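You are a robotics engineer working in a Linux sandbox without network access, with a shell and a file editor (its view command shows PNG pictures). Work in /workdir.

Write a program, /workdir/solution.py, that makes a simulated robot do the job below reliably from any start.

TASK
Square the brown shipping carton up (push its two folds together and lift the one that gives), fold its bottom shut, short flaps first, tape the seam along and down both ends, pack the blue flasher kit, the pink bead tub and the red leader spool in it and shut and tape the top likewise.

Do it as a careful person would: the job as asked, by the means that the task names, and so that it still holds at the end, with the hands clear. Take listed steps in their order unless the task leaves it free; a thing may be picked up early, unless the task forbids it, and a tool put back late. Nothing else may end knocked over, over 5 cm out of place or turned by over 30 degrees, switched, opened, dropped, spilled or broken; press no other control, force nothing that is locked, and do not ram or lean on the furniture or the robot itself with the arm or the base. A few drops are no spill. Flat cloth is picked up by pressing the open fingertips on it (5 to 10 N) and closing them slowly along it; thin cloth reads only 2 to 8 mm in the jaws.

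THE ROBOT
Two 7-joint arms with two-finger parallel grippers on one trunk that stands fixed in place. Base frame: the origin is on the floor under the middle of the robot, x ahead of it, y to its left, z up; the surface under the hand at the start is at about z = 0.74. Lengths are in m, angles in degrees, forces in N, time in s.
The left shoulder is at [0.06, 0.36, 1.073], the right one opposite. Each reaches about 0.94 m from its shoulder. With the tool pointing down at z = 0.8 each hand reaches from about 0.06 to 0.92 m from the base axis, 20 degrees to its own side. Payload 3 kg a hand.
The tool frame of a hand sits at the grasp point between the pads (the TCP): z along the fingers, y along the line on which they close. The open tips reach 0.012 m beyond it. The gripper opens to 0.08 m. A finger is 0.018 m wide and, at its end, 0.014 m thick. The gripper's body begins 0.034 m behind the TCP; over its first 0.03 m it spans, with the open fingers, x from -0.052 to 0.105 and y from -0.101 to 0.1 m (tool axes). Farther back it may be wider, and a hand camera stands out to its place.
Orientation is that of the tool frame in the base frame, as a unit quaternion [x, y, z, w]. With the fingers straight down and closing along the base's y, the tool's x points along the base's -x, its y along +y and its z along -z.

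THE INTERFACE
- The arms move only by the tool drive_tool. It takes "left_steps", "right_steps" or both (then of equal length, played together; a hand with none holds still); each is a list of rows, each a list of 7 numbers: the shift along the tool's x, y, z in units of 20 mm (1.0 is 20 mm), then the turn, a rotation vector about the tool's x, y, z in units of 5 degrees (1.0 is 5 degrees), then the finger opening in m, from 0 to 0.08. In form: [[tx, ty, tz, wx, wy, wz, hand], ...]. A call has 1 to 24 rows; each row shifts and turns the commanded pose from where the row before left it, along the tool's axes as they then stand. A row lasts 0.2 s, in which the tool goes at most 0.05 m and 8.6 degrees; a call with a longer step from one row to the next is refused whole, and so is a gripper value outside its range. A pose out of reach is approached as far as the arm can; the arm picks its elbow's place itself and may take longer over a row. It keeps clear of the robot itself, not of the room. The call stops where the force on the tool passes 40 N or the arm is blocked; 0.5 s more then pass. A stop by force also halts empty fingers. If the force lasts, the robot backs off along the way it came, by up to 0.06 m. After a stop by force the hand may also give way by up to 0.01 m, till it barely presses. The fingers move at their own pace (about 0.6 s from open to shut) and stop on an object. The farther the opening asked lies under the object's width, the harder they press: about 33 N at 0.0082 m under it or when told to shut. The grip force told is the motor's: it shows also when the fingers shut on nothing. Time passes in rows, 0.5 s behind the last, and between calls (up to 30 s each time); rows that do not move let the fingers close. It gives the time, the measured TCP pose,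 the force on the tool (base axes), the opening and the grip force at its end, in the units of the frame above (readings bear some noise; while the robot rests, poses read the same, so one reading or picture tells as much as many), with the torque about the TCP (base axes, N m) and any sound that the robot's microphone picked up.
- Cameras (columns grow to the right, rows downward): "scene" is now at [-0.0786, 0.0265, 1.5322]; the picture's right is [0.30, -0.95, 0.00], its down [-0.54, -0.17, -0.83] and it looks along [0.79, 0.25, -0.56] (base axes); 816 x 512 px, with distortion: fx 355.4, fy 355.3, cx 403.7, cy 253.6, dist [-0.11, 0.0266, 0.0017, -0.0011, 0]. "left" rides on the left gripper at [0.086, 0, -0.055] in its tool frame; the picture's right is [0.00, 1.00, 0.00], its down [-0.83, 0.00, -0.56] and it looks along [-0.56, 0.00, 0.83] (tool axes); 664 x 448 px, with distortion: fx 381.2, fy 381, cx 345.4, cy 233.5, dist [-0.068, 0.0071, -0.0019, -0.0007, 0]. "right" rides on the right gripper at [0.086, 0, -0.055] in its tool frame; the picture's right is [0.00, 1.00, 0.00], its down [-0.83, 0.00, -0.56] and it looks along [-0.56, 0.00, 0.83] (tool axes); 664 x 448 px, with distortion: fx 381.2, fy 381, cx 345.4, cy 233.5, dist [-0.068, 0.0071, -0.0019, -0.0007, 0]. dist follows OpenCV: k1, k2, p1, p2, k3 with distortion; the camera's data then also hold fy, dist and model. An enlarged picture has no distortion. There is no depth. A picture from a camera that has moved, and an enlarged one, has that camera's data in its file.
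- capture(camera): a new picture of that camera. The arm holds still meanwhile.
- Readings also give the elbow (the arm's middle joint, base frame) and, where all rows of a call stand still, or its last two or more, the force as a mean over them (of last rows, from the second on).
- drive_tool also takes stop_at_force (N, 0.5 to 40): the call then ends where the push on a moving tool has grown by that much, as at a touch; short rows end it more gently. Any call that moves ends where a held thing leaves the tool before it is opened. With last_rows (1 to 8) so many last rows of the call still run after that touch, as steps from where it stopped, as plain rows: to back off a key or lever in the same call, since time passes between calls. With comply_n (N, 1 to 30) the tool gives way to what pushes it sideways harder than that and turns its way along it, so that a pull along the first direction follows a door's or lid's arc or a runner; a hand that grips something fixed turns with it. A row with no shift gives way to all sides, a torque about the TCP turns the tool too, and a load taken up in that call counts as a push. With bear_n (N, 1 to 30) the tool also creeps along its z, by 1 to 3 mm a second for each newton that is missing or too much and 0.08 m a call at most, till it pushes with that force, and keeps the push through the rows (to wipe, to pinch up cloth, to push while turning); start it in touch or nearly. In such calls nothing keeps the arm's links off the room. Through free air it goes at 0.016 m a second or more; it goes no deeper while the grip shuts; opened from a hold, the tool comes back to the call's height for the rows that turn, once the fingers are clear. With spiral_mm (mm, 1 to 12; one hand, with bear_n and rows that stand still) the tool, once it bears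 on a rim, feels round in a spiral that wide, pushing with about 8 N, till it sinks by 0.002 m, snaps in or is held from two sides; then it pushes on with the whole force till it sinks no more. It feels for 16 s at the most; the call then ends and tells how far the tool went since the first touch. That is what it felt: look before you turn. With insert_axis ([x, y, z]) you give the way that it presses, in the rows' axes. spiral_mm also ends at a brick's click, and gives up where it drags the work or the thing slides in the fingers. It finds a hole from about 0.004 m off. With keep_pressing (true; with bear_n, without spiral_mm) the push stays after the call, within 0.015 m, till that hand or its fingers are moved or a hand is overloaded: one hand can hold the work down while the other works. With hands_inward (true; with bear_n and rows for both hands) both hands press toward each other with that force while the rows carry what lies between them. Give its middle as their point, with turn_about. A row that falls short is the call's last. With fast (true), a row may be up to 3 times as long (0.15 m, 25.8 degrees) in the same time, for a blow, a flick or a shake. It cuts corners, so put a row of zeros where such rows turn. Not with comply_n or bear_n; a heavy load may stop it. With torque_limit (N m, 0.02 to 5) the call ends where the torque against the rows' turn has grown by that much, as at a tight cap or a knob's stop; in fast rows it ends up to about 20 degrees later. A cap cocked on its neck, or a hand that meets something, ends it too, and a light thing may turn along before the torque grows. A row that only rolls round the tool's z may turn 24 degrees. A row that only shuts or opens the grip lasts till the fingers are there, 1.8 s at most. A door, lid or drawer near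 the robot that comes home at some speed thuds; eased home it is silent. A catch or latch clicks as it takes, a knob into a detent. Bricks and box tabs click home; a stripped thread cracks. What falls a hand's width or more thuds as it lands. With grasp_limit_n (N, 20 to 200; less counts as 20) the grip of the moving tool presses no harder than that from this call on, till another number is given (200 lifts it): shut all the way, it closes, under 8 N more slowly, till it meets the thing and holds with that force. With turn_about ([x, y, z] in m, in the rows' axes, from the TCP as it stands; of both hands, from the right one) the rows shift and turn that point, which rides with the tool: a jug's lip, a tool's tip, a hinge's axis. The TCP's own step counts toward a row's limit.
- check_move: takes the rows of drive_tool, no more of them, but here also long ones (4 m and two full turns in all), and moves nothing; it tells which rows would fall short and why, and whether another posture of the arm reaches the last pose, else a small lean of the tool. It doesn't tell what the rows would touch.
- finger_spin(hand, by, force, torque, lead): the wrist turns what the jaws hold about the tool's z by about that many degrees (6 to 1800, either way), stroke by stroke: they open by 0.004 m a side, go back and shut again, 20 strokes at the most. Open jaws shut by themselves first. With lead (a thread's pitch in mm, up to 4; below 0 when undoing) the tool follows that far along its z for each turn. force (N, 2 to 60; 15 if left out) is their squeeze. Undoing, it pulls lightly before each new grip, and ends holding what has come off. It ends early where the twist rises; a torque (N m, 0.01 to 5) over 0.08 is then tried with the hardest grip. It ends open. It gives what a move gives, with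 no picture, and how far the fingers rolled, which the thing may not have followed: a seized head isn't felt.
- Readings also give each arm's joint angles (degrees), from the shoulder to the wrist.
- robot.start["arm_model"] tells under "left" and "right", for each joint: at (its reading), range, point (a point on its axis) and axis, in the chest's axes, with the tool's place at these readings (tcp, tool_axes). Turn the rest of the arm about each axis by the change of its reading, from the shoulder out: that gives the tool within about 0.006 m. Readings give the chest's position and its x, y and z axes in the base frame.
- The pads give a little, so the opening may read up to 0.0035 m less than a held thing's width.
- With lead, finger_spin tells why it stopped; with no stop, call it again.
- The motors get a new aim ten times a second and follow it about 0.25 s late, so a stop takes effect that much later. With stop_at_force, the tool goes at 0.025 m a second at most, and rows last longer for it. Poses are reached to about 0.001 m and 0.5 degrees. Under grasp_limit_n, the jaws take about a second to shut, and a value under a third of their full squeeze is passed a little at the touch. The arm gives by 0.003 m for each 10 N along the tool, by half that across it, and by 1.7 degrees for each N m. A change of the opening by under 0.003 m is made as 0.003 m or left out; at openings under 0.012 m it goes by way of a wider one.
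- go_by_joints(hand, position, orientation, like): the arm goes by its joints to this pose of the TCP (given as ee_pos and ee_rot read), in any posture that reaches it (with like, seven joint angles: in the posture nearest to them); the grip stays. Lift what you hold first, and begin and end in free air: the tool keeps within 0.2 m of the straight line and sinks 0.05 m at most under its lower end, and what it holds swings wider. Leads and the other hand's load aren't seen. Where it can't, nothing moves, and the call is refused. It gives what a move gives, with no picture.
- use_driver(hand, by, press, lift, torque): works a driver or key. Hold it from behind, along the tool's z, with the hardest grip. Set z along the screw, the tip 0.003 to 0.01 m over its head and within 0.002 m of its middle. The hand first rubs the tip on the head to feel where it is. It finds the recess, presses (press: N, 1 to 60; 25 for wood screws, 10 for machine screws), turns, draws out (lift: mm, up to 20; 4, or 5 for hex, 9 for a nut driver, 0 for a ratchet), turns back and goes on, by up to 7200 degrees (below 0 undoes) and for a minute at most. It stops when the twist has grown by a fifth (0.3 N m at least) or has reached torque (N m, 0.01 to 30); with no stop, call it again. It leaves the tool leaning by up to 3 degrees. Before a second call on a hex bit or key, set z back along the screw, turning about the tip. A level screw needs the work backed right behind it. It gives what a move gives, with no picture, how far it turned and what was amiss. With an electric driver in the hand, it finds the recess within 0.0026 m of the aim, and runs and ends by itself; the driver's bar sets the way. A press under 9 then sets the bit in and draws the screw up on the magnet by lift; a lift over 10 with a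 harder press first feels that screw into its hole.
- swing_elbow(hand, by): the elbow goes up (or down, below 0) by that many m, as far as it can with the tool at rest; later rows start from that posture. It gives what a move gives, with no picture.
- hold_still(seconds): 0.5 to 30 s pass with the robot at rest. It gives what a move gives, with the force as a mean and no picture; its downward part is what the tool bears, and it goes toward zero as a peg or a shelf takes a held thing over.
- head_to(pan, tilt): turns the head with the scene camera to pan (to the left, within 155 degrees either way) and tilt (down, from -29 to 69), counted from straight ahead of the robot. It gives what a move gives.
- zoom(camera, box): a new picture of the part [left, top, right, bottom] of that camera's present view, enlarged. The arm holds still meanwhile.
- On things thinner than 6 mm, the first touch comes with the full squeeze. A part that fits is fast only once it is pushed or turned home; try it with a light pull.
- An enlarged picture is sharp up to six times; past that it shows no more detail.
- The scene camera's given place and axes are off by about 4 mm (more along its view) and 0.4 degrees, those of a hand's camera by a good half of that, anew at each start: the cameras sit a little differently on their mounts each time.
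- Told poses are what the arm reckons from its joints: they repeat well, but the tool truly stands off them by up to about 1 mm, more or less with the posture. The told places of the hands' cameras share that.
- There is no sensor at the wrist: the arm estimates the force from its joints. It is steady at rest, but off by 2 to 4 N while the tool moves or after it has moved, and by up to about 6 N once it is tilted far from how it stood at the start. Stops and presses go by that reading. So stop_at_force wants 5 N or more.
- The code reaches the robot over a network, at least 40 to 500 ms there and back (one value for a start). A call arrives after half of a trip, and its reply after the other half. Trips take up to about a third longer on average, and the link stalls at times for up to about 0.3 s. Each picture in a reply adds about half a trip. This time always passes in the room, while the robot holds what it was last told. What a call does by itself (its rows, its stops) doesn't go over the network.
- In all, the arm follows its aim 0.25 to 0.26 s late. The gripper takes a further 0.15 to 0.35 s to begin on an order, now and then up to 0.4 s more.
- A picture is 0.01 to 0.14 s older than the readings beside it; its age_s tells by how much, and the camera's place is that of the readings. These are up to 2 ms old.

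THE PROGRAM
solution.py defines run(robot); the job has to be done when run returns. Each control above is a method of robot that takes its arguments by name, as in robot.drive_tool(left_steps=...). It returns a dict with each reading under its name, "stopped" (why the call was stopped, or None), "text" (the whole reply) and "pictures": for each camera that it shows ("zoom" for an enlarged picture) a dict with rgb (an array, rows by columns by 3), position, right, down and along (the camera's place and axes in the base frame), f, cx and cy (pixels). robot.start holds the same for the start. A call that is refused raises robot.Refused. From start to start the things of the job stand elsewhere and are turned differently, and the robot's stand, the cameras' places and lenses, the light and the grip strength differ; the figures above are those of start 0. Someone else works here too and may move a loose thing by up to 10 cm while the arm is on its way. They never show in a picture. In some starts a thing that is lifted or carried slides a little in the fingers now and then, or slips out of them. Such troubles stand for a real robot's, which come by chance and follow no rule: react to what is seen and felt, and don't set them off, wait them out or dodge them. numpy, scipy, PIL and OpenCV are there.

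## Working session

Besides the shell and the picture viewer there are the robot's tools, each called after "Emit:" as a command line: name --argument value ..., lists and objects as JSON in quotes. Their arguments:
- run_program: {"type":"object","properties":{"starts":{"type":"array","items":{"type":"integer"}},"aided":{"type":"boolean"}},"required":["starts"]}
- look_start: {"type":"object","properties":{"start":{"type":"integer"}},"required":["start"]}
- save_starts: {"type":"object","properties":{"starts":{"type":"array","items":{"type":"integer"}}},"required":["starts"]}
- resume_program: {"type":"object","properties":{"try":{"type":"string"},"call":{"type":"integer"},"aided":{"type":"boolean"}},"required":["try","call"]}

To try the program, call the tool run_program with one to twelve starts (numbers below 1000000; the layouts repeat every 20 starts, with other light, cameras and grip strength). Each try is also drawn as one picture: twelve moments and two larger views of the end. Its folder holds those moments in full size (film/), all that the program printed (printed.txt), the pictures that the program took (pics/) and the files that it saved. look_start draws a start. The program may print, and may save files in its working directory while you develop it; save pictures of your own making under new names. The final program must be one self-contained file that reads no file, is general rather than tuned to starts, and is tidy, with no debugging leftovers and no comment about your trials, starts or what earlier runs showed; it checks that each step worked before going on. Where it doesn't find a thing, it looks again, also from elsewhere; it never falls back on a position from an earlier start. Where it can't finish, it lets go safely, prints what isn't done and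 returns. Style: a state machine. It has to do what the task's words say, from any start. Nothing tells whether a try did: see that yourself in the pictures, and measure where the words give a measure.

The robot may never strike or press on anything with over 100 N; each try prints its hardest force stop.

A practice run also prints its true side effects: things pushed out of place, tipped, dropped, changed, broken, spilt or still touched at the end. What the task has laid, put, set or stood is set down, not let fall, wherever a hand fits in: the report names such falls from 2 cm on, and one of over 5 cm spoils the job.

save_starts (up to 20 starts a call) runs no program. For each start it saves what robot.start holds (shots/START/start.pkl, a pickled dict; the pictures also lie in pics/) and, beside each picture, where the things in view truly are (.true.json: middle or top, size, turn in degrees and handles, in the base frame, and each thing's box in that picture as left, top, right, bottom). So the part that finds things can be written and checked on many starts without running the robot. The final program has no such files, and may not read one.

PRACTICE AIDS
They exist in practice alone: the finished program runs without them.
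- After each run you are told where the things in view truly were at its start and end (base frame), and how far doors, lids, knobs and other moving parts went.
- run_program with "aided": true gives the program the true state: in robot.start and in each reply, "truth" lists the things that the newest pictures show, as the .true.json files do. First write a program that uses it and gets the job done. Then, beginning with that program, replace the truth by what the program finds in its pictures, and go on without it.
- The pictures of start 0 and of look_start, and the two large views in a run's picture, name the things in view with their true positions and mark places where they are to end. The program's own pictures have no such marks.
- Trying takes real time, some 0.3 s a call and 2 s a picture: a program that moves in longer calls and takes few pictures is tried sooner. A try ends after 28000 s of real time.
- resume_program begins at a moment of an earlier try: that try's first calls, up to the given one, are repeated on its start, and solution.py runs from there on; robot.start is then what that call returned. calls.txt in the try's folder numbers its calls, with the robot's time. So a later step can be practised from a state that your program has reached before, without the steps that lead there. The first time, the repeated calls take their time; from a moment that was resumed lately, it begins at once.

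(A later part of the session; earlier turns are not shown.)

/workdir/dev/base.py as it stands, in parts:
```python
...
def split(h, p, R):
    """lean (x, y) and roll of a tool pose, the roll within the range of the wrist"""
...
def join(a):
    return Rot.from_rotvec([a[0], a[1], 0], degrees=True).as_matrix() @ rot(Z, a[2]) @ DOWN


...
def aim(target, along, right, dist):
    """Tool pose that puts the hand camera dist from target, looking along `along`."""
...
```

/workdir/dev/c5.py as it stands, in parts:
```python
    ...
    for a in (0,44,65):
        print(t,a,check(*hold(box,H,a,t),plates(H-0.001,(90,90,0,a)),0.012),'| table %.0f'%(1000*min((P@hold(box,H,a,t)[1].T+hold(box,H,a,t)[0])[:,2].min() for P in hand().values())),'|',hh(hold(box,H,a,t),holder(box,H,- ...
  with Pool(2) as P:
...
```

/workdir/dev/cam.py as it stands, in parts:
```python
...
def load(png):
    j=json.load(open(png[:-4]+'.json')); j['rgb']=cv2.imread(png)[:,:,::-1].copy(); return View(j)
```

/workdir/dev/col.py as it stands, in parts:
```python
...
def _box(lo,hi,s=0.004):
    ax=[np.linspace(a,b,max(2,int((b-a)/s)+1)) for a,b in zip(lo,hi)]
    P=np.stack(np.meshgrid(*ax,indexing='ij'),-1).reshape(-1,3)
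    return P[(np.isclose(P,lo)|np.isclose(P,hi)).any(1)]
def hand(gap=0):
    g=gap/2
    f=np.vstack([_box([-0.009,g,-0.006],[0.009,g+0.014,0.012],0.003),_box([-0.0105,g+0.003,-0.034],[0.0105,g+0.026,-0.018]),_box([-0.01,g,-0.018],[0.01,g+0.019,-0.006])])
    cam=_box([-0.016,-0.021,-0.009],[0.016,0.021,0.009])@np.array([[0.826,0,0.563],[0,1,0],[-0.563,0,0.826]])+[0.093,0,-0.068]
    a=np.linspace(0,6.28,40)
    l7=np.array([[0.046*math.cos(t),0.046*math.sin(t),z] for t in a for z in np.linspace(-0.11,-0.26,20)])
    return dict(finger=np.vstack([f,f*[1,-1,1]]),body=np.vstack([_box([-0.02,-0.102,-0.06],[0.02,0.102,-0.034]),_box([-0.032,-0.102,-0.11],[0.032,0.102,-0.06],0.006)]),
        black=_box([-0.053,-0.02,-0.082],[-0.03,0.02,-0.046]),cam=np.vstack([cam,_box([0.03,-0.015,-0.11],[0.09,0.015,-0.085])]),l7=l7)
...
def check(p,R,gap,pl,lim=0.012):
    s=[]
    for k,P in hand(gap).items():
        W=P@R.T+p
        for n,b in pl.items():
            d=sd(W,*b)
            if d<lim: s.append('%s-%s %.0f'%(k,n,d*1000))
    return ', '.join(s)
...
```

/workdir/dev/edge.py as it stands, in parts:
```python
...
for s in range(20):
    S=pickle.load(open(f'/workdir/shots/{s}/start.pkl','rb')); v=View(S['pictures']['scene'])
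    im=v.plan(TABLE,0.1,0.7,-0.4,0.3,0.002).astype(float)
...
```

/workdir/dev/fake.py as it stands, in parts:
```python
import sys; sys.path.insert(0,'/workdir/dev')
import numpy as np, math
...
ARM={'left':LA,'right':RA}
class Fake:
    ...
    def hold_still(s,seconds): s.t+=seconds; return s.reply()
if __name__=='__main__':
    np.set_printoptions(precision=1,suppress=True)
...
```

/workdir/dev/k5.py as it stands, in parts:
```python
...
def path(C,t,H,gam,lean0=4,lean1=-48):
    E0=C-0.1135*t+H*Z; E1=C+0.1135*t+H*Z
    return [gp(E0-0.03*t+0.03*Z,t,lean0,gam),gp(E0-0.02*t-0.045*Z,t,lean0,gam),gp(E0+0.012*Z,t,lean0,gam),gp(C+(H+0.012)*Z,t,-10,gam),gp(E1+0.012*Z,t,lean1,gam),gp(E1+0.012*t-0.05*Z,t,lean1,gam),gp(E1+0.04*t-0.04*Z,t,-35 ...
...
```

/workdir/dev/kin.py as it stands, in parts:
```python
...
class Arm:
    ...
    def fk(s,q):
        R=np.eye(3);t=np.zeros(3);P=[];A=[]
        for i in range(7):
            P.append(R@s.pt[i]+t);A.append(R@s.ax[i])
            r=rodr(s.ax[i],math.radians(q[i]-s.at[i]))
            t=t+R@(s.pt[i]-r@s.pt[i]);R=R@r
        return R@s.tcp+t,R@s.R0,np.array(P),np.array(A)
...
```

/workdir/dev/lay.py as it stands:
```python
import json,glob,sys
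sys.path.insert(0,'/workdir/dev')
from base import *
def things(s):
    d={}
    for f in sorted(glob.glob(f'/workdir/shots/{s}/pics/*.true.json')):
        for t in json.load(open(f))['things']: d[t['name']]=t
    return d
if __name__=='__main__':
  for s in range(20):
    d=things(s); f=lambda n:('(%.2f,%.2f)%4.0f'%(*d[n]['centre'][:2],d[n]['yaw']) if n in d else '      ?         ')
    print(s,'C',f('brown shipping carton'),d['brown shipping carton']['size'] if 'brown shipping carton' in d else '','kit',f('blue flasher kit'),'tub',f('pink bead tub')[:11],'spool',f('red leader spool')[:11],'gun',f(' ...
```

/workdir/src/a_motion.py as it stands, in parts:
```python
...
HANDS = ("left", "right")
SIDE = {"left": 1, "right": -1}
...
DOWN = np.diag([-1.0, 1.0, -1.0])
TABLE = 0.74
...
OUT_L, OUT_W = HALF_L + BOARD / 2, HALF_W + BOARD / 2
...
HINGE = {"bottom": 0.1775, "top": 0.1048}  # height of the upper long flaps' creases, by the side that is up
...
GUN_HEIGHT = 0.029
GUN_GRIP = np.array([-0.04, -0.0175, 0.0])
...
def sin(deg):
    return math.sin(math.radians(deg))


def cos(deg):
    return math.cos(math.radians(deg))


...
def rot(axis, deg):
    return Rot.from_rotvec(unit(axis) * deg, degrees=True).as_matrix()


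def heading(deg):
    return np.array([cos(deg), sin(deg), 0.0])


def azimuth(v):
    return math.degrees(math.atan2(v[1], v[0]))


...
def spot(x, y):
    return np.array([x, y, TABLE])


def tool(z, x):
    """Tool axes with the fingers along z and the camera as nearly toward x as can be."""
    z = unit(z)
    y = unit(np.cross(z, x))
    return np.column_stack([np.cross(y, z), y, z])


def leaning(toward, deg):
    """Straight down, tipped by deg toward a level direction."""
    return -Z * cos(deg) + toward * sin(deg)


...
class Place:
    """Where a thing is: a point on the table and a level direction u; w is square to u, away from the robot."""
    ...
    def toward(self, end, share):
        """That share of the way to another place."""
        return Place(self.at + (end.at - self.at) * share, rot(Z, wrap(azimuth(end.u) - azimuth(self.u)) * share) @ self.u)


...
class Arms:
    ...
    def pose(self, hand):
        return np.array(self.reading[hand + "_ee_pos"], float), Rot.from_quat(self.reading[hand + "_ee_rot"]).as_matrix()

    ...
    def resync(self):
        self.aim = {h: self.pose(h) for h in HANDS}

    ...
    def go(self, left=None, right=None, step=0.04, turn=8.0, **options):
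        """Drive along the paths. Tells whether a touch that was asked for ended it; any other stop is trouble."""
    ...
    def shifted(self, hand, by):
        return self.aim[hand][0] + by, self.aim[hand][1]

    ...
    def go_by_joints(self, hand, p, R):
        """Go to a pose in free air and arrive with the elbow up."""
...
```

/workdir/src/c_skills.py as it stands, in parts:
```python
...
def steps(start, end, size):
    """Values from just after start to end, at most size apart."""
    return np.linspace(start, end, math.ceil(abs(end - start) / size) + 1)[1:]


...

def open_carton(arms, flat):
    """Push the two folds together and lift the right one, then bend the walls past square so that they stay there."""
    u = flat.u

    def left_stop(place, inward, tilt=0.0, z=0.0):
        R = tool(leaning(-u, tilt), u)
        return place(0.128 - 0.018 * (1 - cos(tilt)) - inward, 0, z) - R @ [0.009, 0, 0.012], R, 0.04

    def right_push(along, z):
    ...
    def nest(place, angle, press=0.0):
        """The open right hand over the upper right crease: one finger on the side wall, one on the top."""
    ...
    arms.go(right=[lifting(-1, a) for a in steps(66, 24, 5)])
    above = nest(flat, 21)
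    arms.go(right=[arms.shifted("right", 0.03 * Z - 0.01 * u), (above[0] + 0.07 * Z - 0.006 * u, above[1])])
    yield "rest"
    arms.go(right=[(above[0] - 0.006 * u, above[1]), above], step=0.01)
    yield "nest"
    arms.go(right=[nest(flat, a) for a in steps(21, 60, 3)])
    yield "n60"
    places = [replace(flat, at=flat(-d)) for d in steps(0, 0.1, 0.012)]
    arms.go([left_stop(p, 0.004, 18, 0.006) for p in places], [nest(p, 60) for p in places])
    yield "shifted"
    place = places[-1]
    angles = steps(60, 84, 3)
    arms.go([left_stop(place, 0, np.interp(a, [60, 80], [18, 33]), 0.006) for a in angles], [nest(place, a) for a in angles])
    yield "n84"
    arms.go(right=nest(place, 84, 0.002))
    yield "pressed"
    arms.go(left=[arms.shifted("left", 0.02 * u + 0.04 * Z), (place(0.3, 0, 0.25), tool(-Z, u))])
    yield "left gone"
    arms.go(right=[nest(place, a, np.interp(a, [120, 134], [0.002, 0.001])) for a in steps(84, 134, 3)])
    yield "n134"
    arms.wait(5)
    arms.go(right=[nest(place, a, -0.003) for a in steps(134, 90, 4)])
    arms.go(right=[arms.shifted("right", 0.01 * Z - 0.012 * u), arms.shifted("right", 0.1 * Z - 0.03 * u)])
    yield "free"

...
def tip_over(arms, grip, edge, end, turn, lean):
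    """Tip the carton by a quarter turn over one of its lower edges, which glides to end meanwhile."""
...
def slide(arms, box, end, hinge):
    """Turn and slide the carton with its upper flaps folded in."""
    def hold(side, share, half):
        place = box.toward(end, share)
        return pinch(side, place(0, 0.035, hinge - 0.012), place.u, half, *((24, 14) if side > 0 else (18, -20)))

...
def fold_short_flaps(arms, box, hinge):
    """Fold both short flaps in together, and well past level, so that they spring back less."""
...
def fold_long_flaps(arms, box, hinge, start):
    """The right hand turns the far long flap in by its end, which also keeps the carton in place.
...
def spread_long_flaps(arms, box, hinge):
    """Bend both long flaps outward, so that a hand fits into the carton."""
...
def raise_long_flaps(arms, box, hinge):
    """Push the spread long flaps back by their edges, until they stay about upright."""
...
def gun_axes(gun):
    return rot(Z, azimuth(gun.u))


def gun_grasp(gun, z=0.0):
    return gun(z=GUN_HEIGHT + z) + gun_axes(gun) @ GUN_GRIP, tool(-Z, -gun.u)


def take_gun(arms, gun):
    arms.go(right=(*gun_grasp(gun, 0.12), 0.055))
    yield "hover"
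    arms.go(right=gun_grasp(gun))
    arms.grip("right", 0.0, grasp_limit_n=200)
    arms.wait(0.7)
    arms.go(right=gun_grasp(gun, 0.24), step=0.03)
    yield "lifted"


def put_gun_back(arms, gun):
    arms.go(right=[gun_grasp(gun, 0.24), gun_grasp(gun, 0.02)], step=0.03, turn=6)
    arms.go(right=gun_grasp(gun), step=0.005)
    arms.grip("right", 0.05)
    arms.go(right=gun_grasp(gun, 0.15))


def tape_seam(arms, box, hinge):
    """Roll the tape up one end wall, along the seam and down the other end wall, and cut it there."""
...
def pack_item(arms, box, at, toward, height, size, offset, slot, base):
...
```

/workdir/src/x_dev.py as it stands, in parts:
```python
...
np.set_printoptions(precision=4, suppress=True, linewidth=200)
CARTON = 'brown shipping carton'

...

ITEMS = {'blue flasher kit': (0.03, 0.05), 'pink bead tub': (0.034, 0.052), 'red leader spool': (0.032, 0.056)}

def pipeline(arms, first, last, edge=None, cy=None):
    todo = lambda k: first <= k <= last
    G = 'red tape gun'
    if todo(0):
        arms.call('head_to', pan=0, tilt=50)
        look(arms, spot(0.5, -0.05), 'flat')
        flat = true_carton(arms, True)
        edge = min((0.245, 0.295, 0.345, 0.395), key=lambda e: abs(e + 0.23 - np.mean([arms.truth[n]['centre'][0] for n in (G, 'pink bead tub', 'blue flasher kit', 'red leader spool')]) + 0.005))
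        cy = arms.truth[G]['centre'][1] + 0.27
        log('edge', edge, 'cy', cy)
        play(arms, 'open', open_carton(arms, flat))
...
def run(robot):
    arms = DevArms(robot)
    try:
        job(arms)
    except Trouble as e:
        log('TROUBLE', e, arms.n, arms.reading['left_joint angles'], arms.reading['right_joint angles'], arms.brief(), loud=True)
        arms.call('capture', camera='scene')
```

View /tmp/a.png

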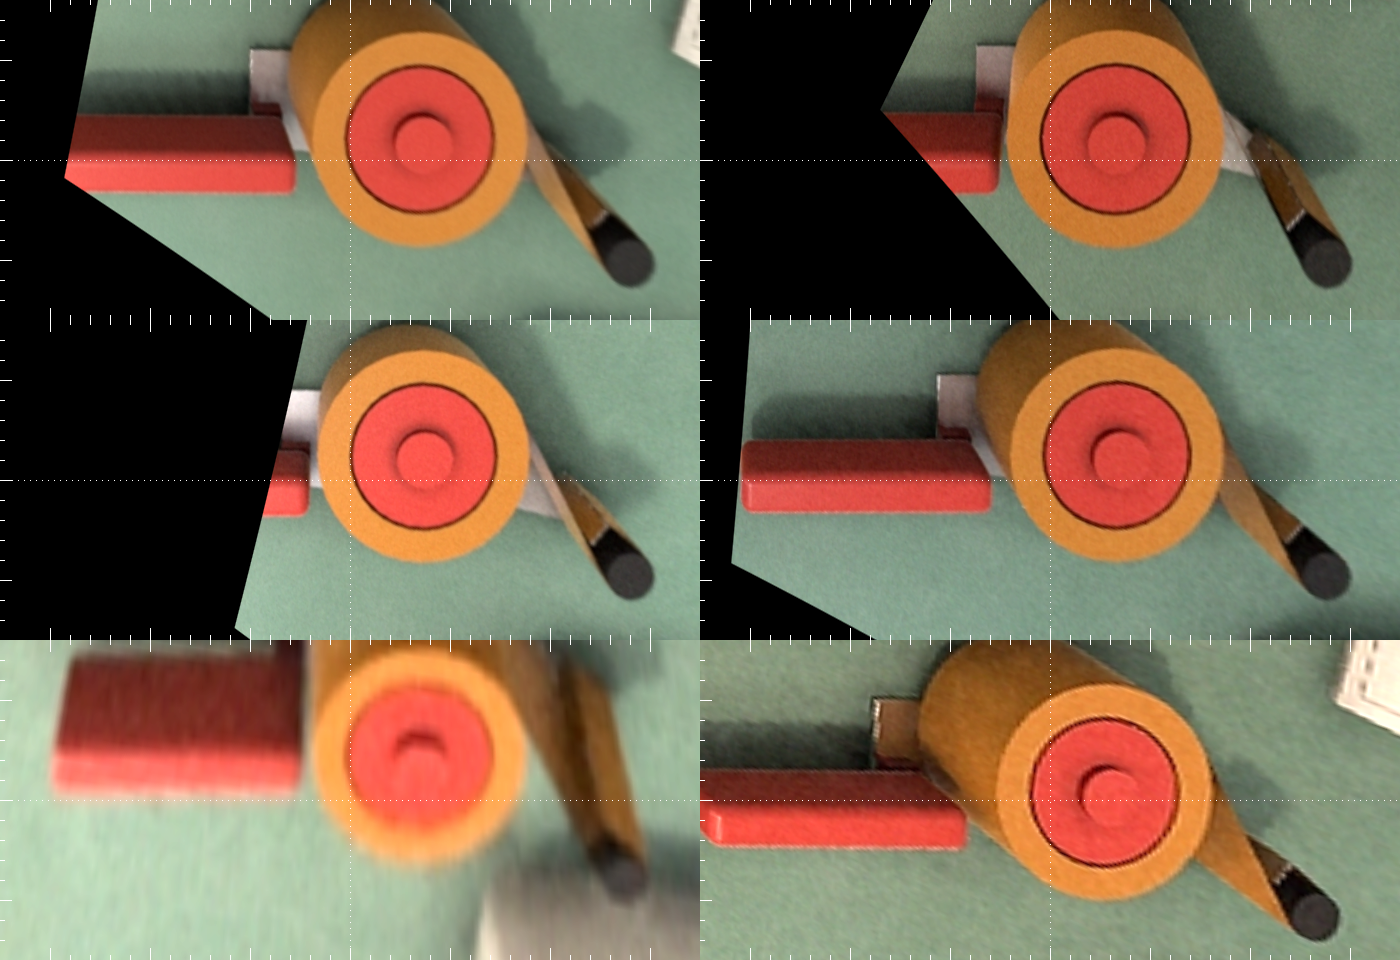

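```bash
cd /workdir; cat > dev/scr.py <<'E'
import sys,pickle; sys.path.insert(0,'/workdir/dev')
from fake import *
from lay import things
import col
from multiprocessing import Pool
from scipy.spatial import cKDTree
exec(open('/workdir/src/a_motion.py').read()); exec(open('/workdir/src/c_skills.py').read())
EDGE=[.395,.295,.345,.395,.345,.345,.345,.395,.245,.245,.345,.245,.295,.245,.295,.295,.295,.245,.395,.245]
class A2(Arms):
    k=0
    def torque(s,h): s.k+=1; return np.array([s.k*0.1,-s.k*0.1,0])
    def force(s,h): s.k+=1; return np.array([0,0,s.k*2.])
HP={g:np.vstack([v[::7] for v in col.hand(g).values()]) for g in (0,0.04,0.08)}
_a=np.linspace(0,6.28,24)
GP=np.vstack([[[0.036+0.054*np.cos(t),0.009+0.054*np.sin(t),z] for t in _a for z in (-0.025,0.025)],[[0.1415+0.012*np.cos(t),-0.0505+0.012*np.sin(t),z] for t in _a[::3] for z in (-0.025,0.025)],col._box([-0.153,-0.028,-0.017],[-0.02,-0.007,0.017],0.02)])
def seg(a,b,n=8): return np.linspace(a,b,n)
def cloud(h,q,o,gun=False):
    p,R,P,_=ARM[h].fk(q); H=HP[min(HP,key=lambda g:abs(g-o))]
    if gun and h=='right' and o==0: H=np.vstack([H,(GP-GUN_GRIP)@DOWN])
    return H@R.T+p,np.vstack([seg(P[1],P[3]),seg(P[3],P[5]),seg(P[5],P[6],3),seg(P[6]-0.04*R[:,2],p-0.16*R[:,2],3)]),P
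def leaf(c,yaw):
    R=rot(Z,yaw+90)@rot(Y,26.8); c=spot(*c[:2])+rot(Z,yaw+90)@[-0.0965+0.067,0,0.1325]
    return c,R,np.array([0.003,0.21,0.149])
def cyl(P,c,r,h):
    q=np.c_[np.hypot(*(P-c)[:,:2].T)-r,P[:,2]-TABLE-h]
    return (np.linalg.norm(np.maximum(q,0),axis=1)+np.minimum(q.max(1),0)).min()
ALL=[things(s) for s in range(20)]
def margins(f,k,obst,gun=False,stride=2):
    m={h:(99,0) for h in ARM}; ey=0; aa=9; ob={}; tb=9
    for t in f.trace[k::stride]:
        C={h:cloud(h,*t[h],gun) for h in ARM}
        for h in ARM:
            d=np.minimum(t[h][0]-ARM[h].rng[:,0],ARM[h].rng[:,1]-t[h][0]); m[h]=min(m[h],(d.min(),d.argmin()+1))
            for n,b in obst.items(): ob[n]=min(ob.get(n,(9,)),(b(C[h][0]),h[0]),(b(C[h][1])-0.055,h[0]+'arm'))
            tb=min(tb,C[h][1][:,2].min()-0.055-TABLE)
        ey=max(ey,C['left'][2][3][1]); L,R=C['left'],C['right']
        aa=min(aa,cKDTree(L[0]).query(R[0])[0].min(),cKDTree(L[1]).query(R[1])[0].min()-0.11,cKDTree(L[0]).query(R[1])[0].min()-0.055,cKDTree(L[1]).query(R[0])[0].min()-0.055)
    return m,ey,aa,tb,ob
def parked(x,cy):
    f=Fake([14,-30,0,137,8,71,-81],[6,-31,0,138,8,73,-90]); a=A2(f); park(a,x,cy); return f,a
def park(a,x,cy):
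    a.go(**{h:(*a.shifted(h,max(0,1.06-a.aim[h][0][2])*Z),0.08) for h in HANDS})
    for h,sd in SIDE.items(): a.go_by_joints(h,np.array([max(x,0.45),cy+0.29*sd,1.15]),tool(leaning(-sd*Y,10),sd*Y))
E
cat > /tmp/t4.py <<'E'
import sys; sys.path.insert(0,'/workdir/dev')
from scr import *
def f(a):
    edge,dx,ty,az=a; tx=edge+dx; res=[99,99,9,9]
    L=[leaf(np.array(T['carton leaflet']['centre'])+(edge-EDGE[s])*X,T['carton leaflet']['yaw']) for s,T in enumerate(ALL) if 'carton leaflet' in T and s in (5,6,10,11,14,19)]
    for H in HINGE.values():
        f,a=parked(tx,ty); gun=Place(spot(edge+0.17,-0.55),heading(5))
        try:
            list(take_gun(a,gun)); k=len(f.trace); list(tape_seam(a,Place(spot(tx,ty),heading(az)),H)); put_gun_back(a,gun)
        except Trouble: return '      --      '
        m,ey,aa,tb,ob=margins(f,k,{'l':lambda P:min(col.sd(P[::3],*l) for l in L)},True,4)
        res=np.minimum(res,[m['left'][0],m['right'][0],aa,ob['l'][0]])
    return '%2d %2d %3d %4d'%(res[0],res[1],res[2]*1000,res[3]*1000)
with Pool(2) as P:
  for edge,dxs in ((0.245,(0.13,0.16)),(0.295,(0.13,))):
    for dx in dxs:
      for ty in (-0.06,-0.13,-0.2,-0.27):
        print(edge,dx,'%.2f'%ty,' | '.join(P.map(f,[(edge,dx,ty,az) for az in (25,37,50,62,75)])),flush=True)
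E
time OMP_NUM_THREADS=1 python3 /tmp/t4.py
```

```text
0.245 0.13 -0.06       --       |  0  0   7   41 |  0 13   7   30 |       --       |       --      
0.245 0.13 -0.13 19  0 -50   53 |  8  3   7   28 |  0 14   7   36 |  0 14   7   37 |       --      
0.245 0.13 -0.20 22  0   7   57 | 10 11   7   39 |  0 14   7   23 |  1 14   3   47 |  0 14 -12   61
0.245 0.13 -0.27 25  8   7   48 | 12 14   7   47 |  0 14   7   26 |  0 14  -3   37 |  0 14 -17   71
0.245 0.16 -0.06 16  0   7   20 |       --       |  0 14   7    3 |       --       |       --      
0.245 0.16 -0.13 22  0   7   30 | 12  8   7    2 |  0 14   7   10 |  0 14   4   10 |       --      
0.245 0.16 -0.20 26  2   7   31 | 14 14   7   18 |  1 14   7   -2 |  0 14 -12   20 |       --      
0.245 0.16 -0.27 28 11   7   21 | 15 14   7   20 |  2 14   4    7 |  0 14 -14   10 |       --      
0.295 0.13 -0.06 20  0   7   47 | 13  6   7   41 |  0 21   7   30 |       --       |       --      
0.295 0.13 -0.13 23  0   7   53 | 14 11   7   28 |  1 21   7   36 |       --       |       --      
0.295 0.13 -0.20 28  4   7   57 | 16 18   7   39 |  4 21   7   23 |       --       |       --      
0.295 0.13 -0.27 30 14   7   48 | 17 21   7   47 |  4 21  -7   26 |       --       |       --      
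real	0m23.645s
user	0m40.067s
sys	0m0.127s
```

```bash
cd /workdir; python3 - <<'E'
s=open('src/c_skills.py').read()
s=s.replace('''def open_carton(arms, flat):''','''def drag(arms, flat, end):
    """Press the open left fingertips on the flat carton, next to its left fold, and draw it to another place."""
    def on(place, z):
        return place(0.085, 0, 0.008 + 0.012 + z), tool(-Z, place.u), 0.06

    arms.go(left=on(flat, 0.13))
    yield "hover"
    arms.go(left=on(flat, 0.012))
    arms.go(left=on(flat, -0.008), step=0.003, stop_at_force=6)
    z = arms.pose("left")[0][2] - on(flat, 0)[0][2]
    yield "pressed %.4f" % z
    arms.go(left=[on(flat.toward(end, k), z) for k in steps(0, 1, 0.06)], bear_n=7)
    yield "dragged"
    arms.resync()
    arms.go(left=on(end, 0.06))


def open_carton(arms, flat):''')
s=s.replace('''    places = [replace(flat, at=flat(-d)) for d in steps(0, 0.1, 0.012)]
    arms.go([left_stop(p, 0.004, 18, 0.006) for p in places], [nest(p, 60) for p in places])
    yield "shifted"
    place = places[-1]
''','''    place = flat
''')
s=s.replace("(place(0.3, 0, 0.25), tool(-Z, u))","(place(0.22, 0.03, 0.25), tool(-Z, u))")
s=s.replace('''def take_gun(arms, gun):''','''def take_gun(arms, gun, lift=0.24):''').replace('''    arms.go(right=gun_grasp(gun, 0.24), step=0.03)
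    yield "lifted"''','''    arms.go(right=gun_grasp(gun, lift), step=0.03)
    yield "lifted"''').replace('''def put_gun_back(arms, gun):
    arms.go(right=[gun_grasp(gun, 0.24), gun_grasp(gun, 0.02)], step=0.03, turn=6)''','''def put_gun_back(arms, gun, lift=0.24):
    arms.go(right=[gun_grasp(gun, lift), gun_grasp(gun, 0.015)], step=0.03, turn=6)''')
open('src/c_skills.py','w').write(s)
E
cat > dev/screen.py <<'E'
import sys; sys.path.insert(0,'/workdir/dev')
from scr import *
def screen(s):
    T=ALL[s]; S=pickle.load(open(f'/workdir/shots/{s}/start.pkl','rb')); edge=EDGE[s]
    if 'brown shipping carton' not in T:
        w=T['brown shipping carton front top flap']; T['brown shipping carton']={'centre':np.array(w['centre'])-0.089*heading(azimuth(w['axis'])+90),'yaw':azimuth(w['axis'])}
    T.setdefault('red tape gun',{'centre':[0.49,-0.33,0.769],'yaw':10,'size':[0.307,0.125,0.058]})
    T.setdefault('carton leaflet',{'centre':[edge+0.53,-0.1,0],'yaw':-88})
    pl=lambda n:Place(spot(*T[n]['centre'][:2]),heading(T[n]['yaw']))
    f=Fake(S['left_joint angles'],S['right_joint angles']); a=A2(f); out=[]
    boxo=lambda b:(lambda P:col.sd(P,*b))
    k=T['blue flasher kit']; kb=(np.array(k['centre']),rot(Z,k['yaw']),np.array(k['size'])/2)
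    home=pl('red tape gun')
    obst={'kit':boxo(kb),'tub':lambda P:cyl(P,pl('pink bead tub').at,0.026,0.034),'spool':lambda P:cyl(P,pl('red leader spool').at,0.028,0.032),
      'leaf':boxo(leaf(T['carton leaflet']['centre'],T['carton leaflet']['yaw'])),'tray':boxo((spot(edge+0.43,home.at[1]-0.28)+0.05*Z,np.eye(3),np.array([0.1,0.11,0.05])))}
    def gun_at(g):
        G=cKDTree(GP@gun_axes(g).T+g(z=GUN_HEIGHT)); obst['gun']=lambda P:min(cyl(P,g.at+gun_axes(g)@[0.036,0.009,0],0.054,0.058),G.query(P)[0].min())
    lane=min(0.2,pl('pink bead tub').at[1]-0.026,pl('red leader spool').at[1]-0.028,kb[0][1]-np.abs(kb[1][1])@kb[2])
    yf=lane-0.25; cy=min(yf,-0.12)
    aside=Place(spot(edge+0.13,min(yf-0.45,-0.54)),heading(5))
    work=Place(spot(max(edge+0.12,0.45),cy),Y); tx=max(edge+0.14,0.40); tape=Place(spot(tx,TY),heading(np.interp(tx,[0.40,0.535],AZ)))
    def play(name,*gens,skip=()):
        k=len(f.trace); msg=[]
        try:
            for g in gens:
                for _ in (g() or ()): pass
        except Trouble as e: msg.append('TROUBLE %s'%e)
        m,ey,aa,tb,ob=margins(f,k,{n:o for n,o in obst.items() if n not in skip},'gun' in skip)
        msg+=['%s j%d %.0f'%(h[0],v[1],v[0]) for h,v in m.items() if v[0]<5]
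        if ey>0.41: msg.append('elbow %.2f'%ey)
        if aa<0.006: msg.append('arms %.0f'%(aa*1000))
        if tb<0.02: msg.append('table %.0f'%(tb*1000))
        msg+=['%s-%s %.0f'%(v[1],n,v[0]*1000) for n,v in ob.items() if v[0]<0.011]
        if msg: out.append(name+': '+', '.join(msg))
    look=lambda:park(a,work.at[0],cy)
    play('aside',look,lambda:take_gun(a,home,0.015),lambda:put_gun_back(a,aside,0.015),skip=('gun',)); gun_at(aside)
    flat=pl('brown shipping carton'); flat.u=-flat.u
    b=Place(spot(max(edge+0.15,0.46),yf),Y)
    play('drag',look,lambda:drag(a,flat,b))
    play('open',look,lambda:open_carton(a,b))
    play('stand',look,lambda:tip_over(a,b(0,-0.035,0.135),replace(b,at=b(0,0.1255)),replace(work,at=work(0,-OUT_W)),90,10))
    def shut(up,start):
        H=HINGE[up]
        play(up+' short',look,lambda:fold_short_flaps(a,work,H))
        if start: play('raise',look,lambda:raise_long_flaps(a,work,H))
        play(up+' long',look,lambda:fold_long_flaps(a,work,H,start))
        play(up+' slide',look,lambda:slide(a,work,tape,H))
        play(up+' tape',look,lambda:take_gun(a,aside),lambda:tape_seam(a,tape,H),lambda:put_gun_back(a,aside),skip=('gun',))
    shut('bottom',0)
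    play('back',look,lambda:slide(a,tape,work,HINGE['bottom']))
    xb=max(edge+0.05,0.40); b=work
    play('lay',look,lambda:tip_over(a,b(0,0.055,0.16),replace(b,at=b(0,-OUT_W)),Place(spot(xb+0.179,cy),Y),-90,-78))
    b=Place(spot(xb+0.179-0.1255,cy),Y)
    play('upright',look,lambda:tip_over(a,b(0,0.033,0.135),replace(b,at=b(0,-0.0533)),replace(work,at=work(0,OUT_W)),-90,-70))
    play('spread',look,lambda:spread_long_flaps(a,work,HINGE['top']))
    ITEMS={'blue flasher kit':(0.03,0.05),'pink bead tub':(0.034,0.052),'red leader spool':(0.032,0.056)}
    for k,(name,slot,base,offset) in enumerate((('blue flasher kit',-0.002,0.004,0.014),('pink bead tub',-0.03,0.034,0),('red leader spool',0.03,0.034,0))):
        it=pl(name); toward=-X if k else it.u*np.sign(it.u@heading(200)); obst.pop(name.split()[-1])
        play(name[-4:],look,lambda:pack_item(a,work,it.at,toward,*ITEMS[name],offset,slot,base))
    shut('top',-14)
    play('away',look,lambda:slide(a,tape,Place(spot(work.at[0],home.at[1]+0.3),heading(80)),HINGE['top']))
    play('home',look,lambda:take_gun(a,aside,0.015),lambda:put_gun_back(a,home,0.015),skip=('gun',))
    return '%d (%.2f yf %.2f aside %.2f): '%(s,edge,yf,aside.at[1])+' | '.join(out)
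TY=-0.22; AZ=[36,28]
if __name__=='__main__':
    with Pool(2) as P:
        for r in P.imap(screen,[int(x) for x in sys.argv[1:]] or range(20)): print(r,flush=True)
E
time OMP_NUM_THREADS=1 python3 dev/screen.py
```

```text
0 (0.40 yf -0.15 aside -0.60): bottom slide: TROUBLE a pose is out of reach | bottom tape: TROUBLE a pose is out of reach | back: TROUBLE a pose is out of reach | lay: TROUBLE a pose is out of reach | upright: TROUBLE a pose is out of reach | spread: TROUBLE a pose is out of reach |  kit: TROUBLE a pose is out of reach |  tub: TROUBLE a pose is out of reach | pool: TROUBLE a pose is out of reach | top short: TROUBLE a pose is out of reach | raise: TROUBLE a pose is out of reach | top long: TROUBLE a pose is out of reach | top slide: TROUBLE a pose is out of reach | top tape: TROUBLE a pose is out of reach | away: TROUBLE a pose is out of reach | home: TROUBLE a pose is out of reach
1 (0.29 yf -0.16 aside -0.61): aside: r-tray 7 | open: r-gun 11 | bottom slide: r j4 0 | back: r j4 1 | top slide: r j4 0 | top tape: r j4 1 | away: r j4 0 | home: r-tray 3
2 (0.34 yf -0.14 aside -0.59): aside: r-tray 11 | bottom slide: r j4 5 |  kit: l-leaf 4 | top tape: r j4 5 | home: r-tray 11
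3 (0.40 yf -0.09 aside -0.54): open: l-spool -3 | bottom slide: TROUBLE a pose is out of reach | bottom tape: TROUBLE a pose is out of reach | back: TROUBLE a pose is out of reach | lay: TROUBLE a pose is out of reach | upright: TROUBLE a pose is out of reach | spread: TROUBLE a pose is out of reach |  kit: TROUBLE a pose is out of reach |  tub: TROUBLE a pose is out of reach | pool: TROUBLE a pose is out of reach | top short: TROUBLE a pose is out of reach | raise: TROUBLE a pose is out of reach | top long: TROUBLE a pose is out of reach | top slide: TROUBLE a pose is out of reach | top tape: TROUBLE a pose is out of reach | away: TROUBLE a pose is out of reach | home: TROUBLE a pose is out of reach
4 (0.34 yf -0.16 aside -0.61): open: l-spool -1 | bottom slide: r j4 5 | upright: l-spool 6 | top tape: r j4 5
5 (0.34 yf -0.10 aside -0.55): aside: r-tray 8 | bottom slide: r j4 5 | upright: l-spool 6 | top tape: r j4 5 | home: r-tray 8
6 (0.34 yf -0.15 aside -0.60): bottom slide: r j4 5 | top tape: r j4 5 | home: r-tray 8
7 (0.40 yf -0.05 aside -0.54): aside: r-tray 5 | open: elbow 0.41, l-spool 8 | bottom slide: TROUBLE a pose is out of reach | bottom tape: TROUBLE a pose is out of reach | back: TROUBLE a pose is out of reach | lay: TROUBLE a pose is out of reach | upright: TROUBLE a pose is out of reach | spread: TROUBLE a pose is out of reach |  kit: TROUBLE a pose is out of reach |  tub: TROUBLE a pose is out of reach | pool: TROUBLE a pose is out of reach | top short: TROUBLE a pose is out of reach | raise: TROUBLE a pose is out of reach | top long: TROUBLE a pose is out of reach | top slide: TROUBLE a pose is out of reach | top tape: TROUBLE a pose is out of reach | away: TROUBLE a pose is out of reach | home: TROUBLE a pose is out of reach
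8 (0.24 yf -0.05 aside -0.54): aside: r-tray 1 | open: elbow 0.44 | stand: elbow 0.44 | bottom slide: TROUBLE a pose is out of reach, r j2 0 | bottom tape: r j2 0 | back: TROUBLE a pose is out of reach, r j2 0 | lay: r j2 0 | top slide: TROUBLE a pose is out of reach, r j4 0 | top tape: TROUBLE a pose is out of reach, r j2 0 | away: TROUBLE a pose is out of reach, r j4 0 | home: r j2 0, r-tray 1
9 (0.24 yf -0.08 aside -0.54): aside: r-tray 10 | open: elbow 0.42 | bottom slide: TROUBLE a pose is out of reach, r j2 0 | bottom tape: r j2 0 | back: TROUBLE a pose is out of reach, r j2 0 | lay: r j2 0 | top slide: TROUBLE a pose is out of reach, r j4 0 | top tape: TROUBLE a pose is out of reach, r j2 0 | away: TROUBLE a pose is out of reach, r j4 0 | home: r j2 0, r-tray 10
10 (0.34 yf -0.09 aside -0.54): bottom slide: r j4 5 | top tape: r j4 5
11 (0.24 yf -0.06 aside -0.54): open: elbow 0.44, l-tub 5 | bottom slide: TROUBLE a pose is out of reach, r j2 0 | bottom tape: r j2 0 | back: TROUBLE a pose is out of reach, r j2 0 | lay: r j2 0 | top slide: TROUBLE a pose is out of reach, r j4 0 | top tape: TROUBLE a pose is out of reach, r j2 0 | away: TROUBLE a pose is out of reach, r j4 0 | home: r j2 0, r-tray 10
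12 (0.29 yf -0.14 aside -0.59): open: r-gun 11 | bottom slide: r j4 0 | back: r j4 1 | upright: l-spool -4 | top slide: r j4 0 | top tape: r j4 1 | away: r j4 0 | home: r-tray 9
13 (0.24 yf -0.12 aside -0.57): bottom slide: TROUBLE a pose is out of reach, r j2 0 | bottom tape: r j2 0 | back: TROUBLE a pose is out of reach, r j2 0 | lay: r j2 0 | top slide: TROUBLE a pose is out of reach, r j4 0 | top tape: TROUBLE a pose is out of reach, r j2 0 | away: TROUBLE a pose is out of reach, r j4 0 | home: r j2 0
14 (0.29 yf -0.17 aside -0.62): open: r-gun 11 | bottom slide: r j4 0 | back: r j4 1 | top slide: r j4 0 | top tape: r j4 1 | away: r j4 0
15 (0.29 yf -0.15 aside -0.60): open: r-gun 11 | bottom slide: r j4 0 | back: r j4 1 | upright: l-spool -12 | top slide: r j4 0 | top tape: r j4 1 | away: r j4 0
16 (0.29 yf -0.05 aside -0.54): aside: r-tray 11 | open: elbow 0.44 | stand: elbow 0.44 | bottom slide: r j4 0 | back: r j4 1 | top slide: r j4 0 | top tape: r j4 1 | away: r j4 0
17 (0.24 yf -0.06 aside -0.54): aside: r-tray 3 | open: elbow 0.44 | bottom slide: TROUBLE a pose is out of reach, r j2 0 | bottom tape: r j2 0 | back: TROUBLE a pose is out of reach, r j2 0 | lay: r j2 0 | top slide: TROUBLE a pose is out of reach, r j4 0 | top tape: TROUBLE a pose is out of reach, r j2 0 | away: TROUBLE a pose is out of reach, r j4 0 | home: r j2 0, r-tray 1
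18 (0.40 yf -0.18 aside -0.63): bottom slide: TROUBLE a pose is out of reach | bottom tape: TROUBLE a pose is out of reach | back: TROUBLE a pose is out of reach | lay: TROUBLE a pose is out of reach | upright: TROUBLE a pose is out of reach | spread: TROUBLE a pose is out of reach |  kit: TROUBLE a pose is out of reach |  tub: TROUBLE a pose is out of reach | pool: TROUBLE a pose is out of reach | top short: TROUBLE a pose is out of reach | raise: TROUBLE a pose is out of reach | top long: TROUBLE a pose is out of reach | top slide: TROUBLE a pose is out of reach | top tape: TROUBLE a pose is out of reach | away: TROUBLE a pose is out of reach | home: TROUBLE a pose is out of reach
19 (0.24 yf -0.05 aside -0.54): aside: r-tray 1 | open: elbow 0.44 | stand: elbow 0.44 | bottom slide: TROUBLE a pose is out of reach, r j2 0 | bottom tape: r j2 0 | back: TROUBLE a pose is out of reach, r j2 0 | lay: r j2 0 | top slide: TROUBLE a pose is out of reach, r j4 0 | top tape: TROUBLE a pose is out of reach, r j2 0 | away: TROUBLE a pose is out of reach, r j4 0 | home: r j2 0, r-tray 1
real	0m57.050s
user	1m46.422s
sys	0m0.202s
```

```bash
cd /workdir; cat > /tmp/t4.py <<'E'
import sys; sys.path.insert(0,'/workdir/dev')
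from scr import *
def f(a):
    edge,dx,ty,az=a; tx=edge+dx; res=[99,99,9,9]
    L=[leaf(np.array(T['carton leaflet']['centre'])+(edge-EDGE[s])*X,T['carton leaflet']['yaw']) for s,T in enumerate(ALL) if 'carton leaflet' in T and s in (5,6,10,11,14,19)]
    for H in HINGE.values():
        work=Place(spot(max(edge+0.12,0.45),-0.14),Y); tape=Place(spot(tx,ty),heading(az))
        f,a=parked(work.at[0],-0.14); gun=Place(spot(edge+0.13,-0.56),heading(5))
        try:
            k=len(f.trace); w='slide'; list(slide(a,work,tape,H)); park(a,work.at[0],-0.14); w='tape '
            list(take_gun(a,gun)); list(tape_seam(a,tape,H)); put_gun_back(a,gun)
        except Trouble: return '    %s     '%w
        m,ey,aa,tb,ob=margins(f,k,{'l':lambda P:min(col.sd(P[::3],*l) for l in L)},False,4)
        res=np.minimum(res,[m['left'][0],m['right'][0],aa,ob['l'][0]])
    return '%2d %2d %3d %4d'%(res[0],res[1],res[2]*1000,res[3]*1000)
with Pool(2) as P:
  for edge,dxs,azs in ((0.245,(0.15,0.18),(36,42,48,54,60)),(0.295,(0.14,0.165),(30,36,42,48,54)),(0.345,(0.14,),(24,30,36,42,48)),(0.395,(0.125,0.14,),(18,24,30,36,42))):
    print(azs)
    for dx in dxs:
      for ty in (-0.07,-0.12,-0.17):
        print(edge,dx,'%.2f'%ty,' | '.join(P.map(f,[(edge,dx,ty,az) for az in azs])),flush=True)
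E
time OMP_NUM_THREADS=1 python3 /tmp/t4.py
```

```text
(36, 42, 48, 54, 60)
0.245 0.15 -0.07     slide      |  8  0  14   19 |  2  1  17   17 |  0  5  14   10 |  0  8  14   10
0.245 0.15 -0.12     slide      |     slide      |  0  0  14   19 |  0  3  17   20 |  0  7  13   19
0.245 0.15 -0.17     slide      |     slide      |  0  0  14    8 |  0  3  14   21 |  0  7   5   26
0.245 0.18 -0.07 17  1  14   -2 |  8  3  14   -1 |  6  6  14   -2 |  0  9  14   -2 |     tape      
0.245 0.18 -0.12 16  0  17   -2 | 10  1  14   -2 |  4  4  14   -2 |  0  8  14   -2 |     tape      
0.245 0.18 -0.17     slide      |  9  1  14   -1 |  3  4  14   -2 |  0  8   8   -2 |     tape      
(30, 36, 42, 48, 54)
0.295 0.14 -0.07 19  0  14   32 | 18  2  14   31 | 12  4  14   24 |  8  8  17   26 |     tape      
0.295 0.14 -0.12     slide      | 17  0  17   24 | 11  2  14   23 |  6  6  14   28 |  0 10  17   28
0.295 0.14 -0.17     slide      | 16  0  17   23 | 10  2  14   14 |  4  6  14   19 |  0 10   2   29
0.295 0.165 -0.07 21  3  14   10 | 20  6  14    9 | 17  8  14    6 |     tape       |     tape      
0.295 0.165 -0.12 24  1  14    1 | 21  3  17    2 | 15  7  14    1 |  9 10  14    5 |     tape      
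0.295 0.165 -0.17 25  0  14   25 | 19  3  17    4 | 13  6  14    0 |  7 10   0   -1 |     tape      
(24, 30, 36, 42, 48)
0.345 0.14 -0.07 26  2  13   37 | 23  7  13   32 | 22  9  13   31 |     tape       |     tape      
0.345 0.14 -0.12 28  2  13   45 | 26  4  13   23 | 24  7  17   24 | 18 11  13   23 |     tape      
0.345 0.14 -0.17 31  1  13   53 | 28  3  13   45 | 22  7  17   23 |     tape       |     tape      
(18, 24, 30, 36, 42)
0.395 0.125 -0.07 33  1  17   68 | 29  8  13   50 | 27 12  13   45 |     tape       |     tape      
0.395 0.125 -0.12 20  3  17   71 | 31  8  13   57 | 29 10  13   36 |     tape       |     tape      
0.395 0.125 -0.17     slide      |     slide      | 32  9  13   56 |     tape       |     tape      
0.395 0.14 -0.07 34  4  17   55 | 31 10  13   37 | 28 15  13   32 |     tape       |     tape      
0.395 0.14 -0.12     slide      | 33 10  13   45 | 30 12  13   23 |     tape       |     tape      
0.395 0.14 -0.17     slide      |     slide      | 32 11  13   45 |     tape       |     tape      
real	0m48.523s
user	1m25.024s
sys	0m0.084s
```

```bash
cd /workdir; sed -i 's/else (18, -20)))/else (18, -38)))/' src/c_skills.py; sed -i 's/^  for edge,dxs,azs in .*/  for edge,dxs,azs in ((0.245,(0.14,0.16),(30,36,42,48,54)),(0.295,(0.14,),(30,36,42,48,54)),(0.345,(0.135,),(24,30,36,42,48)),(0.395,(0.135,),(18,24,30,36,42))):/; s/(-0.07,-0.12,-0.17)/(-0.08,-0.13,-0.18)/' /tmp/t4.py; time OMP_NUM_THREADS=1 python3 /tmp/t4.py
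```

```text
(30, 36, 42, 48, 54)
0.245 0.14 -0.08     slide      |     slide      |  7  1  14   29 |  1  5  14   24 |  0  9  14   20
0.245 0.14 -0.13     slide      |     slide      |  5  1  14   19 |  0  5  14   28 |  0  9  14   26
0.245 0.14 -0.18     slide      |  9  0  14   24 |  3  1  14   10 |  0  6  14   15 |  0  9  17   28
0.245 0.16 -0.08     slide      | 15  0  14    9 |  9  4  14   11 |  3  8  14    6 |  0  9  14    6
0.245 0.16 -0.13     slide      | 13  0  14    2 |  7  4  14    1 |  1  8  17   11 |  0  9  14    9
0.245 0.16 -0.18     slide      | 12  1  14    9 |  6  5  14    0 |  0  9  14   -1 |  0  9  12   10
(30, 36, 42, 48, 54)
0.295 0.14 -0.08 20  1  14   27 | 18  5  14   29 |     tape       |  7 13  14   24 |  1 16  14   20
0.295 0.14 -0.13 23  0  14   20 | 17  4  14   19 | 11  9  14   19 |  5 13  14   28 |  0 16  12   26
0.295 0.14 -0.18 22  1  14   44 | 16  5  14   24 | 10 10  14   10 |  4 15  10   15 |  0 16   0   28
(24, 30, 36, 42, 48)
0.345 0.135 -0.08 26  1  14   36 | 24  8  14   32 | 22 13  13   33 | 19 17  14   33 |     tape      
0.345 0.135 -0.13 28  4  14   49 | 27  8  14   24 | 23 12  13   24 | 17 16  14   23 |     tape      
0.345 0.135 -0.18 32  4  14   52 | 27  8  14   48 | 21 13  13   28 | 15 17  12   14 |     tape      
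(18, 24, 30, 36, 42)
0.395 0.135 -0.08 34  3  13   56 | 31 10  14   36 | 28 17  14   32 |     tape       |     tape      
0.395 0.135 -0.13     slide      | 33 12  14   49 | 30 17  14   24 |     tape       |     tape      
0.395 0.135 -0.18     slide      |     slide      | 31 17  14   48 |     tape       |     tape      
real	0m39.967s
user	1m8.314s
sys	0m0.147s
```

```bash
cd /workdir; cat > /tmp/t5.py <<'E'
import sys; sys.path.insert(0,'/workdir/dev')
from scr import *
np.set_printoptions(precision=2,suppress=True,linewidth=200)
for edge,dx,ty,az in ((0.295,0.14,-0.08,42),(0.395,0.135,-0.13,36),(0.245,0.15,-0.12,46)):
  tx=edge+dx
  for H in HINGE.values():
    work=Place(spot(max(edge+0.12,0.45),-0.14),Y); tape=Place(spot(tx,ty),heading(az))
    f,a=parked(work.at[0],-0.14); gun=Place(spot(edge+0.13,-0.56),heading(5)); o=[]
    try:
        list(take_gun(a,gun))
        for t in tape_seam(a,tape,H): o.append((t[:4],f.q['left'].round(),f.q['right'].round()))
        put_gun_back(a,gun)
        if edge>0.25 or H>0.15: continue
    except Trouble: o.append(('TROUBLE',f.q['left'].round(),f.q['right'].round()))
    print(edge,az,H)
    for x in o: print(*x)
E
python3 /tmp/t5.py
```

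```text
0.295 42 0.1048
hove [ 28.  13.  25. 119.  -7.  49. 100.] [-35. -22.   1. 152.   0.  50. -39.]
held [ 32.  27.  21. 121. -16.  35. 105.] [-35. -22.   1. 152.   0.  50. -39.]
wall [ 32.  27.  21. 121. -16.  35. 105.] [ 2. 52. 23. 83. 60. 97. 56.]
up [ [ 32.  27.  21. 121. -16.  35. 105.] [ 1. 46. 25. 86. 62. 98. 59.]
top  [ 32.  27.  21. 121. -16.  35. 105.] [ -5.  34.  25. 101.  63. 100.  48.]
side [  43.   20.   -4.  130. -113.   -6.  106.] [ -5.  34.  25. 101.  63. 100.  48.]
end  [  43.   20.   -4.  130. -113.   -6.  106.] [-26.   2.  15. 156.  39. 107. -48.]
wall [  43.   20.   -4.  130. -113.   -6.  106.] [-27.   6.  14. 157.  36. 103. -51.]
down [  43.   20.   -4.  130. -113.   -6.  106.] [-26.  17.  14. 155.  35.  95. -54.]
cut  [  43.   20.   -4.  130. -113.   -6.  106.] [-23.  11.  16. 153.  41. 101. -33.]
cut  [  43.   20.   -4.  130. -113.   -6.  106.] [-23.  11.  16. 152.  42. 101. -28.]
cut  [  43.   20.   -4.  130. -113.   -6.  106.] [-22.  10.  16. 151.  43. 102. -23.]
cut  [  43.   20.   -4.  130. -113.   -6.  106.] [-21.  10.  17. 150.  45. 103. -18.]
TROUBLE [ 116.   25.  -84.  128. -112.  -33.  116.] [-23.  -1.  15. 140.  48. 121.   9.]
0.395 36 0.1775
hove [41. 24. 10. 90. -4. 66. 87.] [-21.  -7.  -7. 136.  -1.  50. -32.]
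held [41. 32.  9. 97. -6. 52. 88.] [-21.  -7.  -7. 136.  -1.  50. -32.]
TROUBLE [41. 32.  9. 97. -6. 52. 88.] [  0.  74.  39.  26.  51. 110.  91.]
0.395 36 0.1048
hove [42. 28.  8. 95. -4. 57. 87.] [-21.  -7.  -7. 136.  -1.  50. -32.]
held [43. 38.  7. 97. -6. 45. 88.] [-21.  -7.  -7. 136.  -1.  50. -32.]
TROUBLE [43. 38.  7. 97. -6. 45. 88.] [ -2.  74.  34.  32.  53. 111.  83.]
0.245 46 0.1048
hove [ 31.  16.  28. 116. -10.  50. 110.] [-39. -30.   0. 158.   0.  52. -44.]
held [ 35.  29.  23. 118. -18.  37. 116.] [-39. -30.   0. 158.   0.  52. -44.]
wall [ 35.  29.  23. 118. -18.  37. 116.] [-2. 45. 25. 95. 57. 98. 51.]
up [ [ 35.  29.  23. 118. -18.  37. 116.] [ -4.  39.  27.  97.  59. 100.  54.]
top  [ 35.  29.  23. 118. -18.  37. 116.] [ -9.  29.  27. 110.  59. 103.  44.]
side [ 37.  19.  10. 134. -96.   4.  97.] [ -9.  29.  27. 110.  59. 103.  44.]
end  [ 37.  19.  10. 134. -96.   4.  97.] [-32.   2.  14. 156.  28. 110. -52.]
wall [ 37.  19.  10. 134. -96.   4.  97.] [-33.   6.  12. 157.  24. 106. -54.]
down [ 37.  19.  10. 134. -96.   4.  97.] [-33.  16.  12. 155.  23.  97. -55.]
cut  [ 37.  19.  10. 134. -96.   4.  97.] [-29.  10.  14. 154.  29. 103. -36.]
cut  [ 37.  19.  10. 134. -96.   4.  97.] [-28.  10.  15. 153.  31. 104. -31.]
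cut  [ 37.  19.  10. 134. -96.   4.  97.] [-27.   9.  15. 153.  33. 105. -26.]
cut  [ 37.  19.  10. 134. -96.   4.  97.] [-27.   9.  16. 152.  34. 105. -21.]
```

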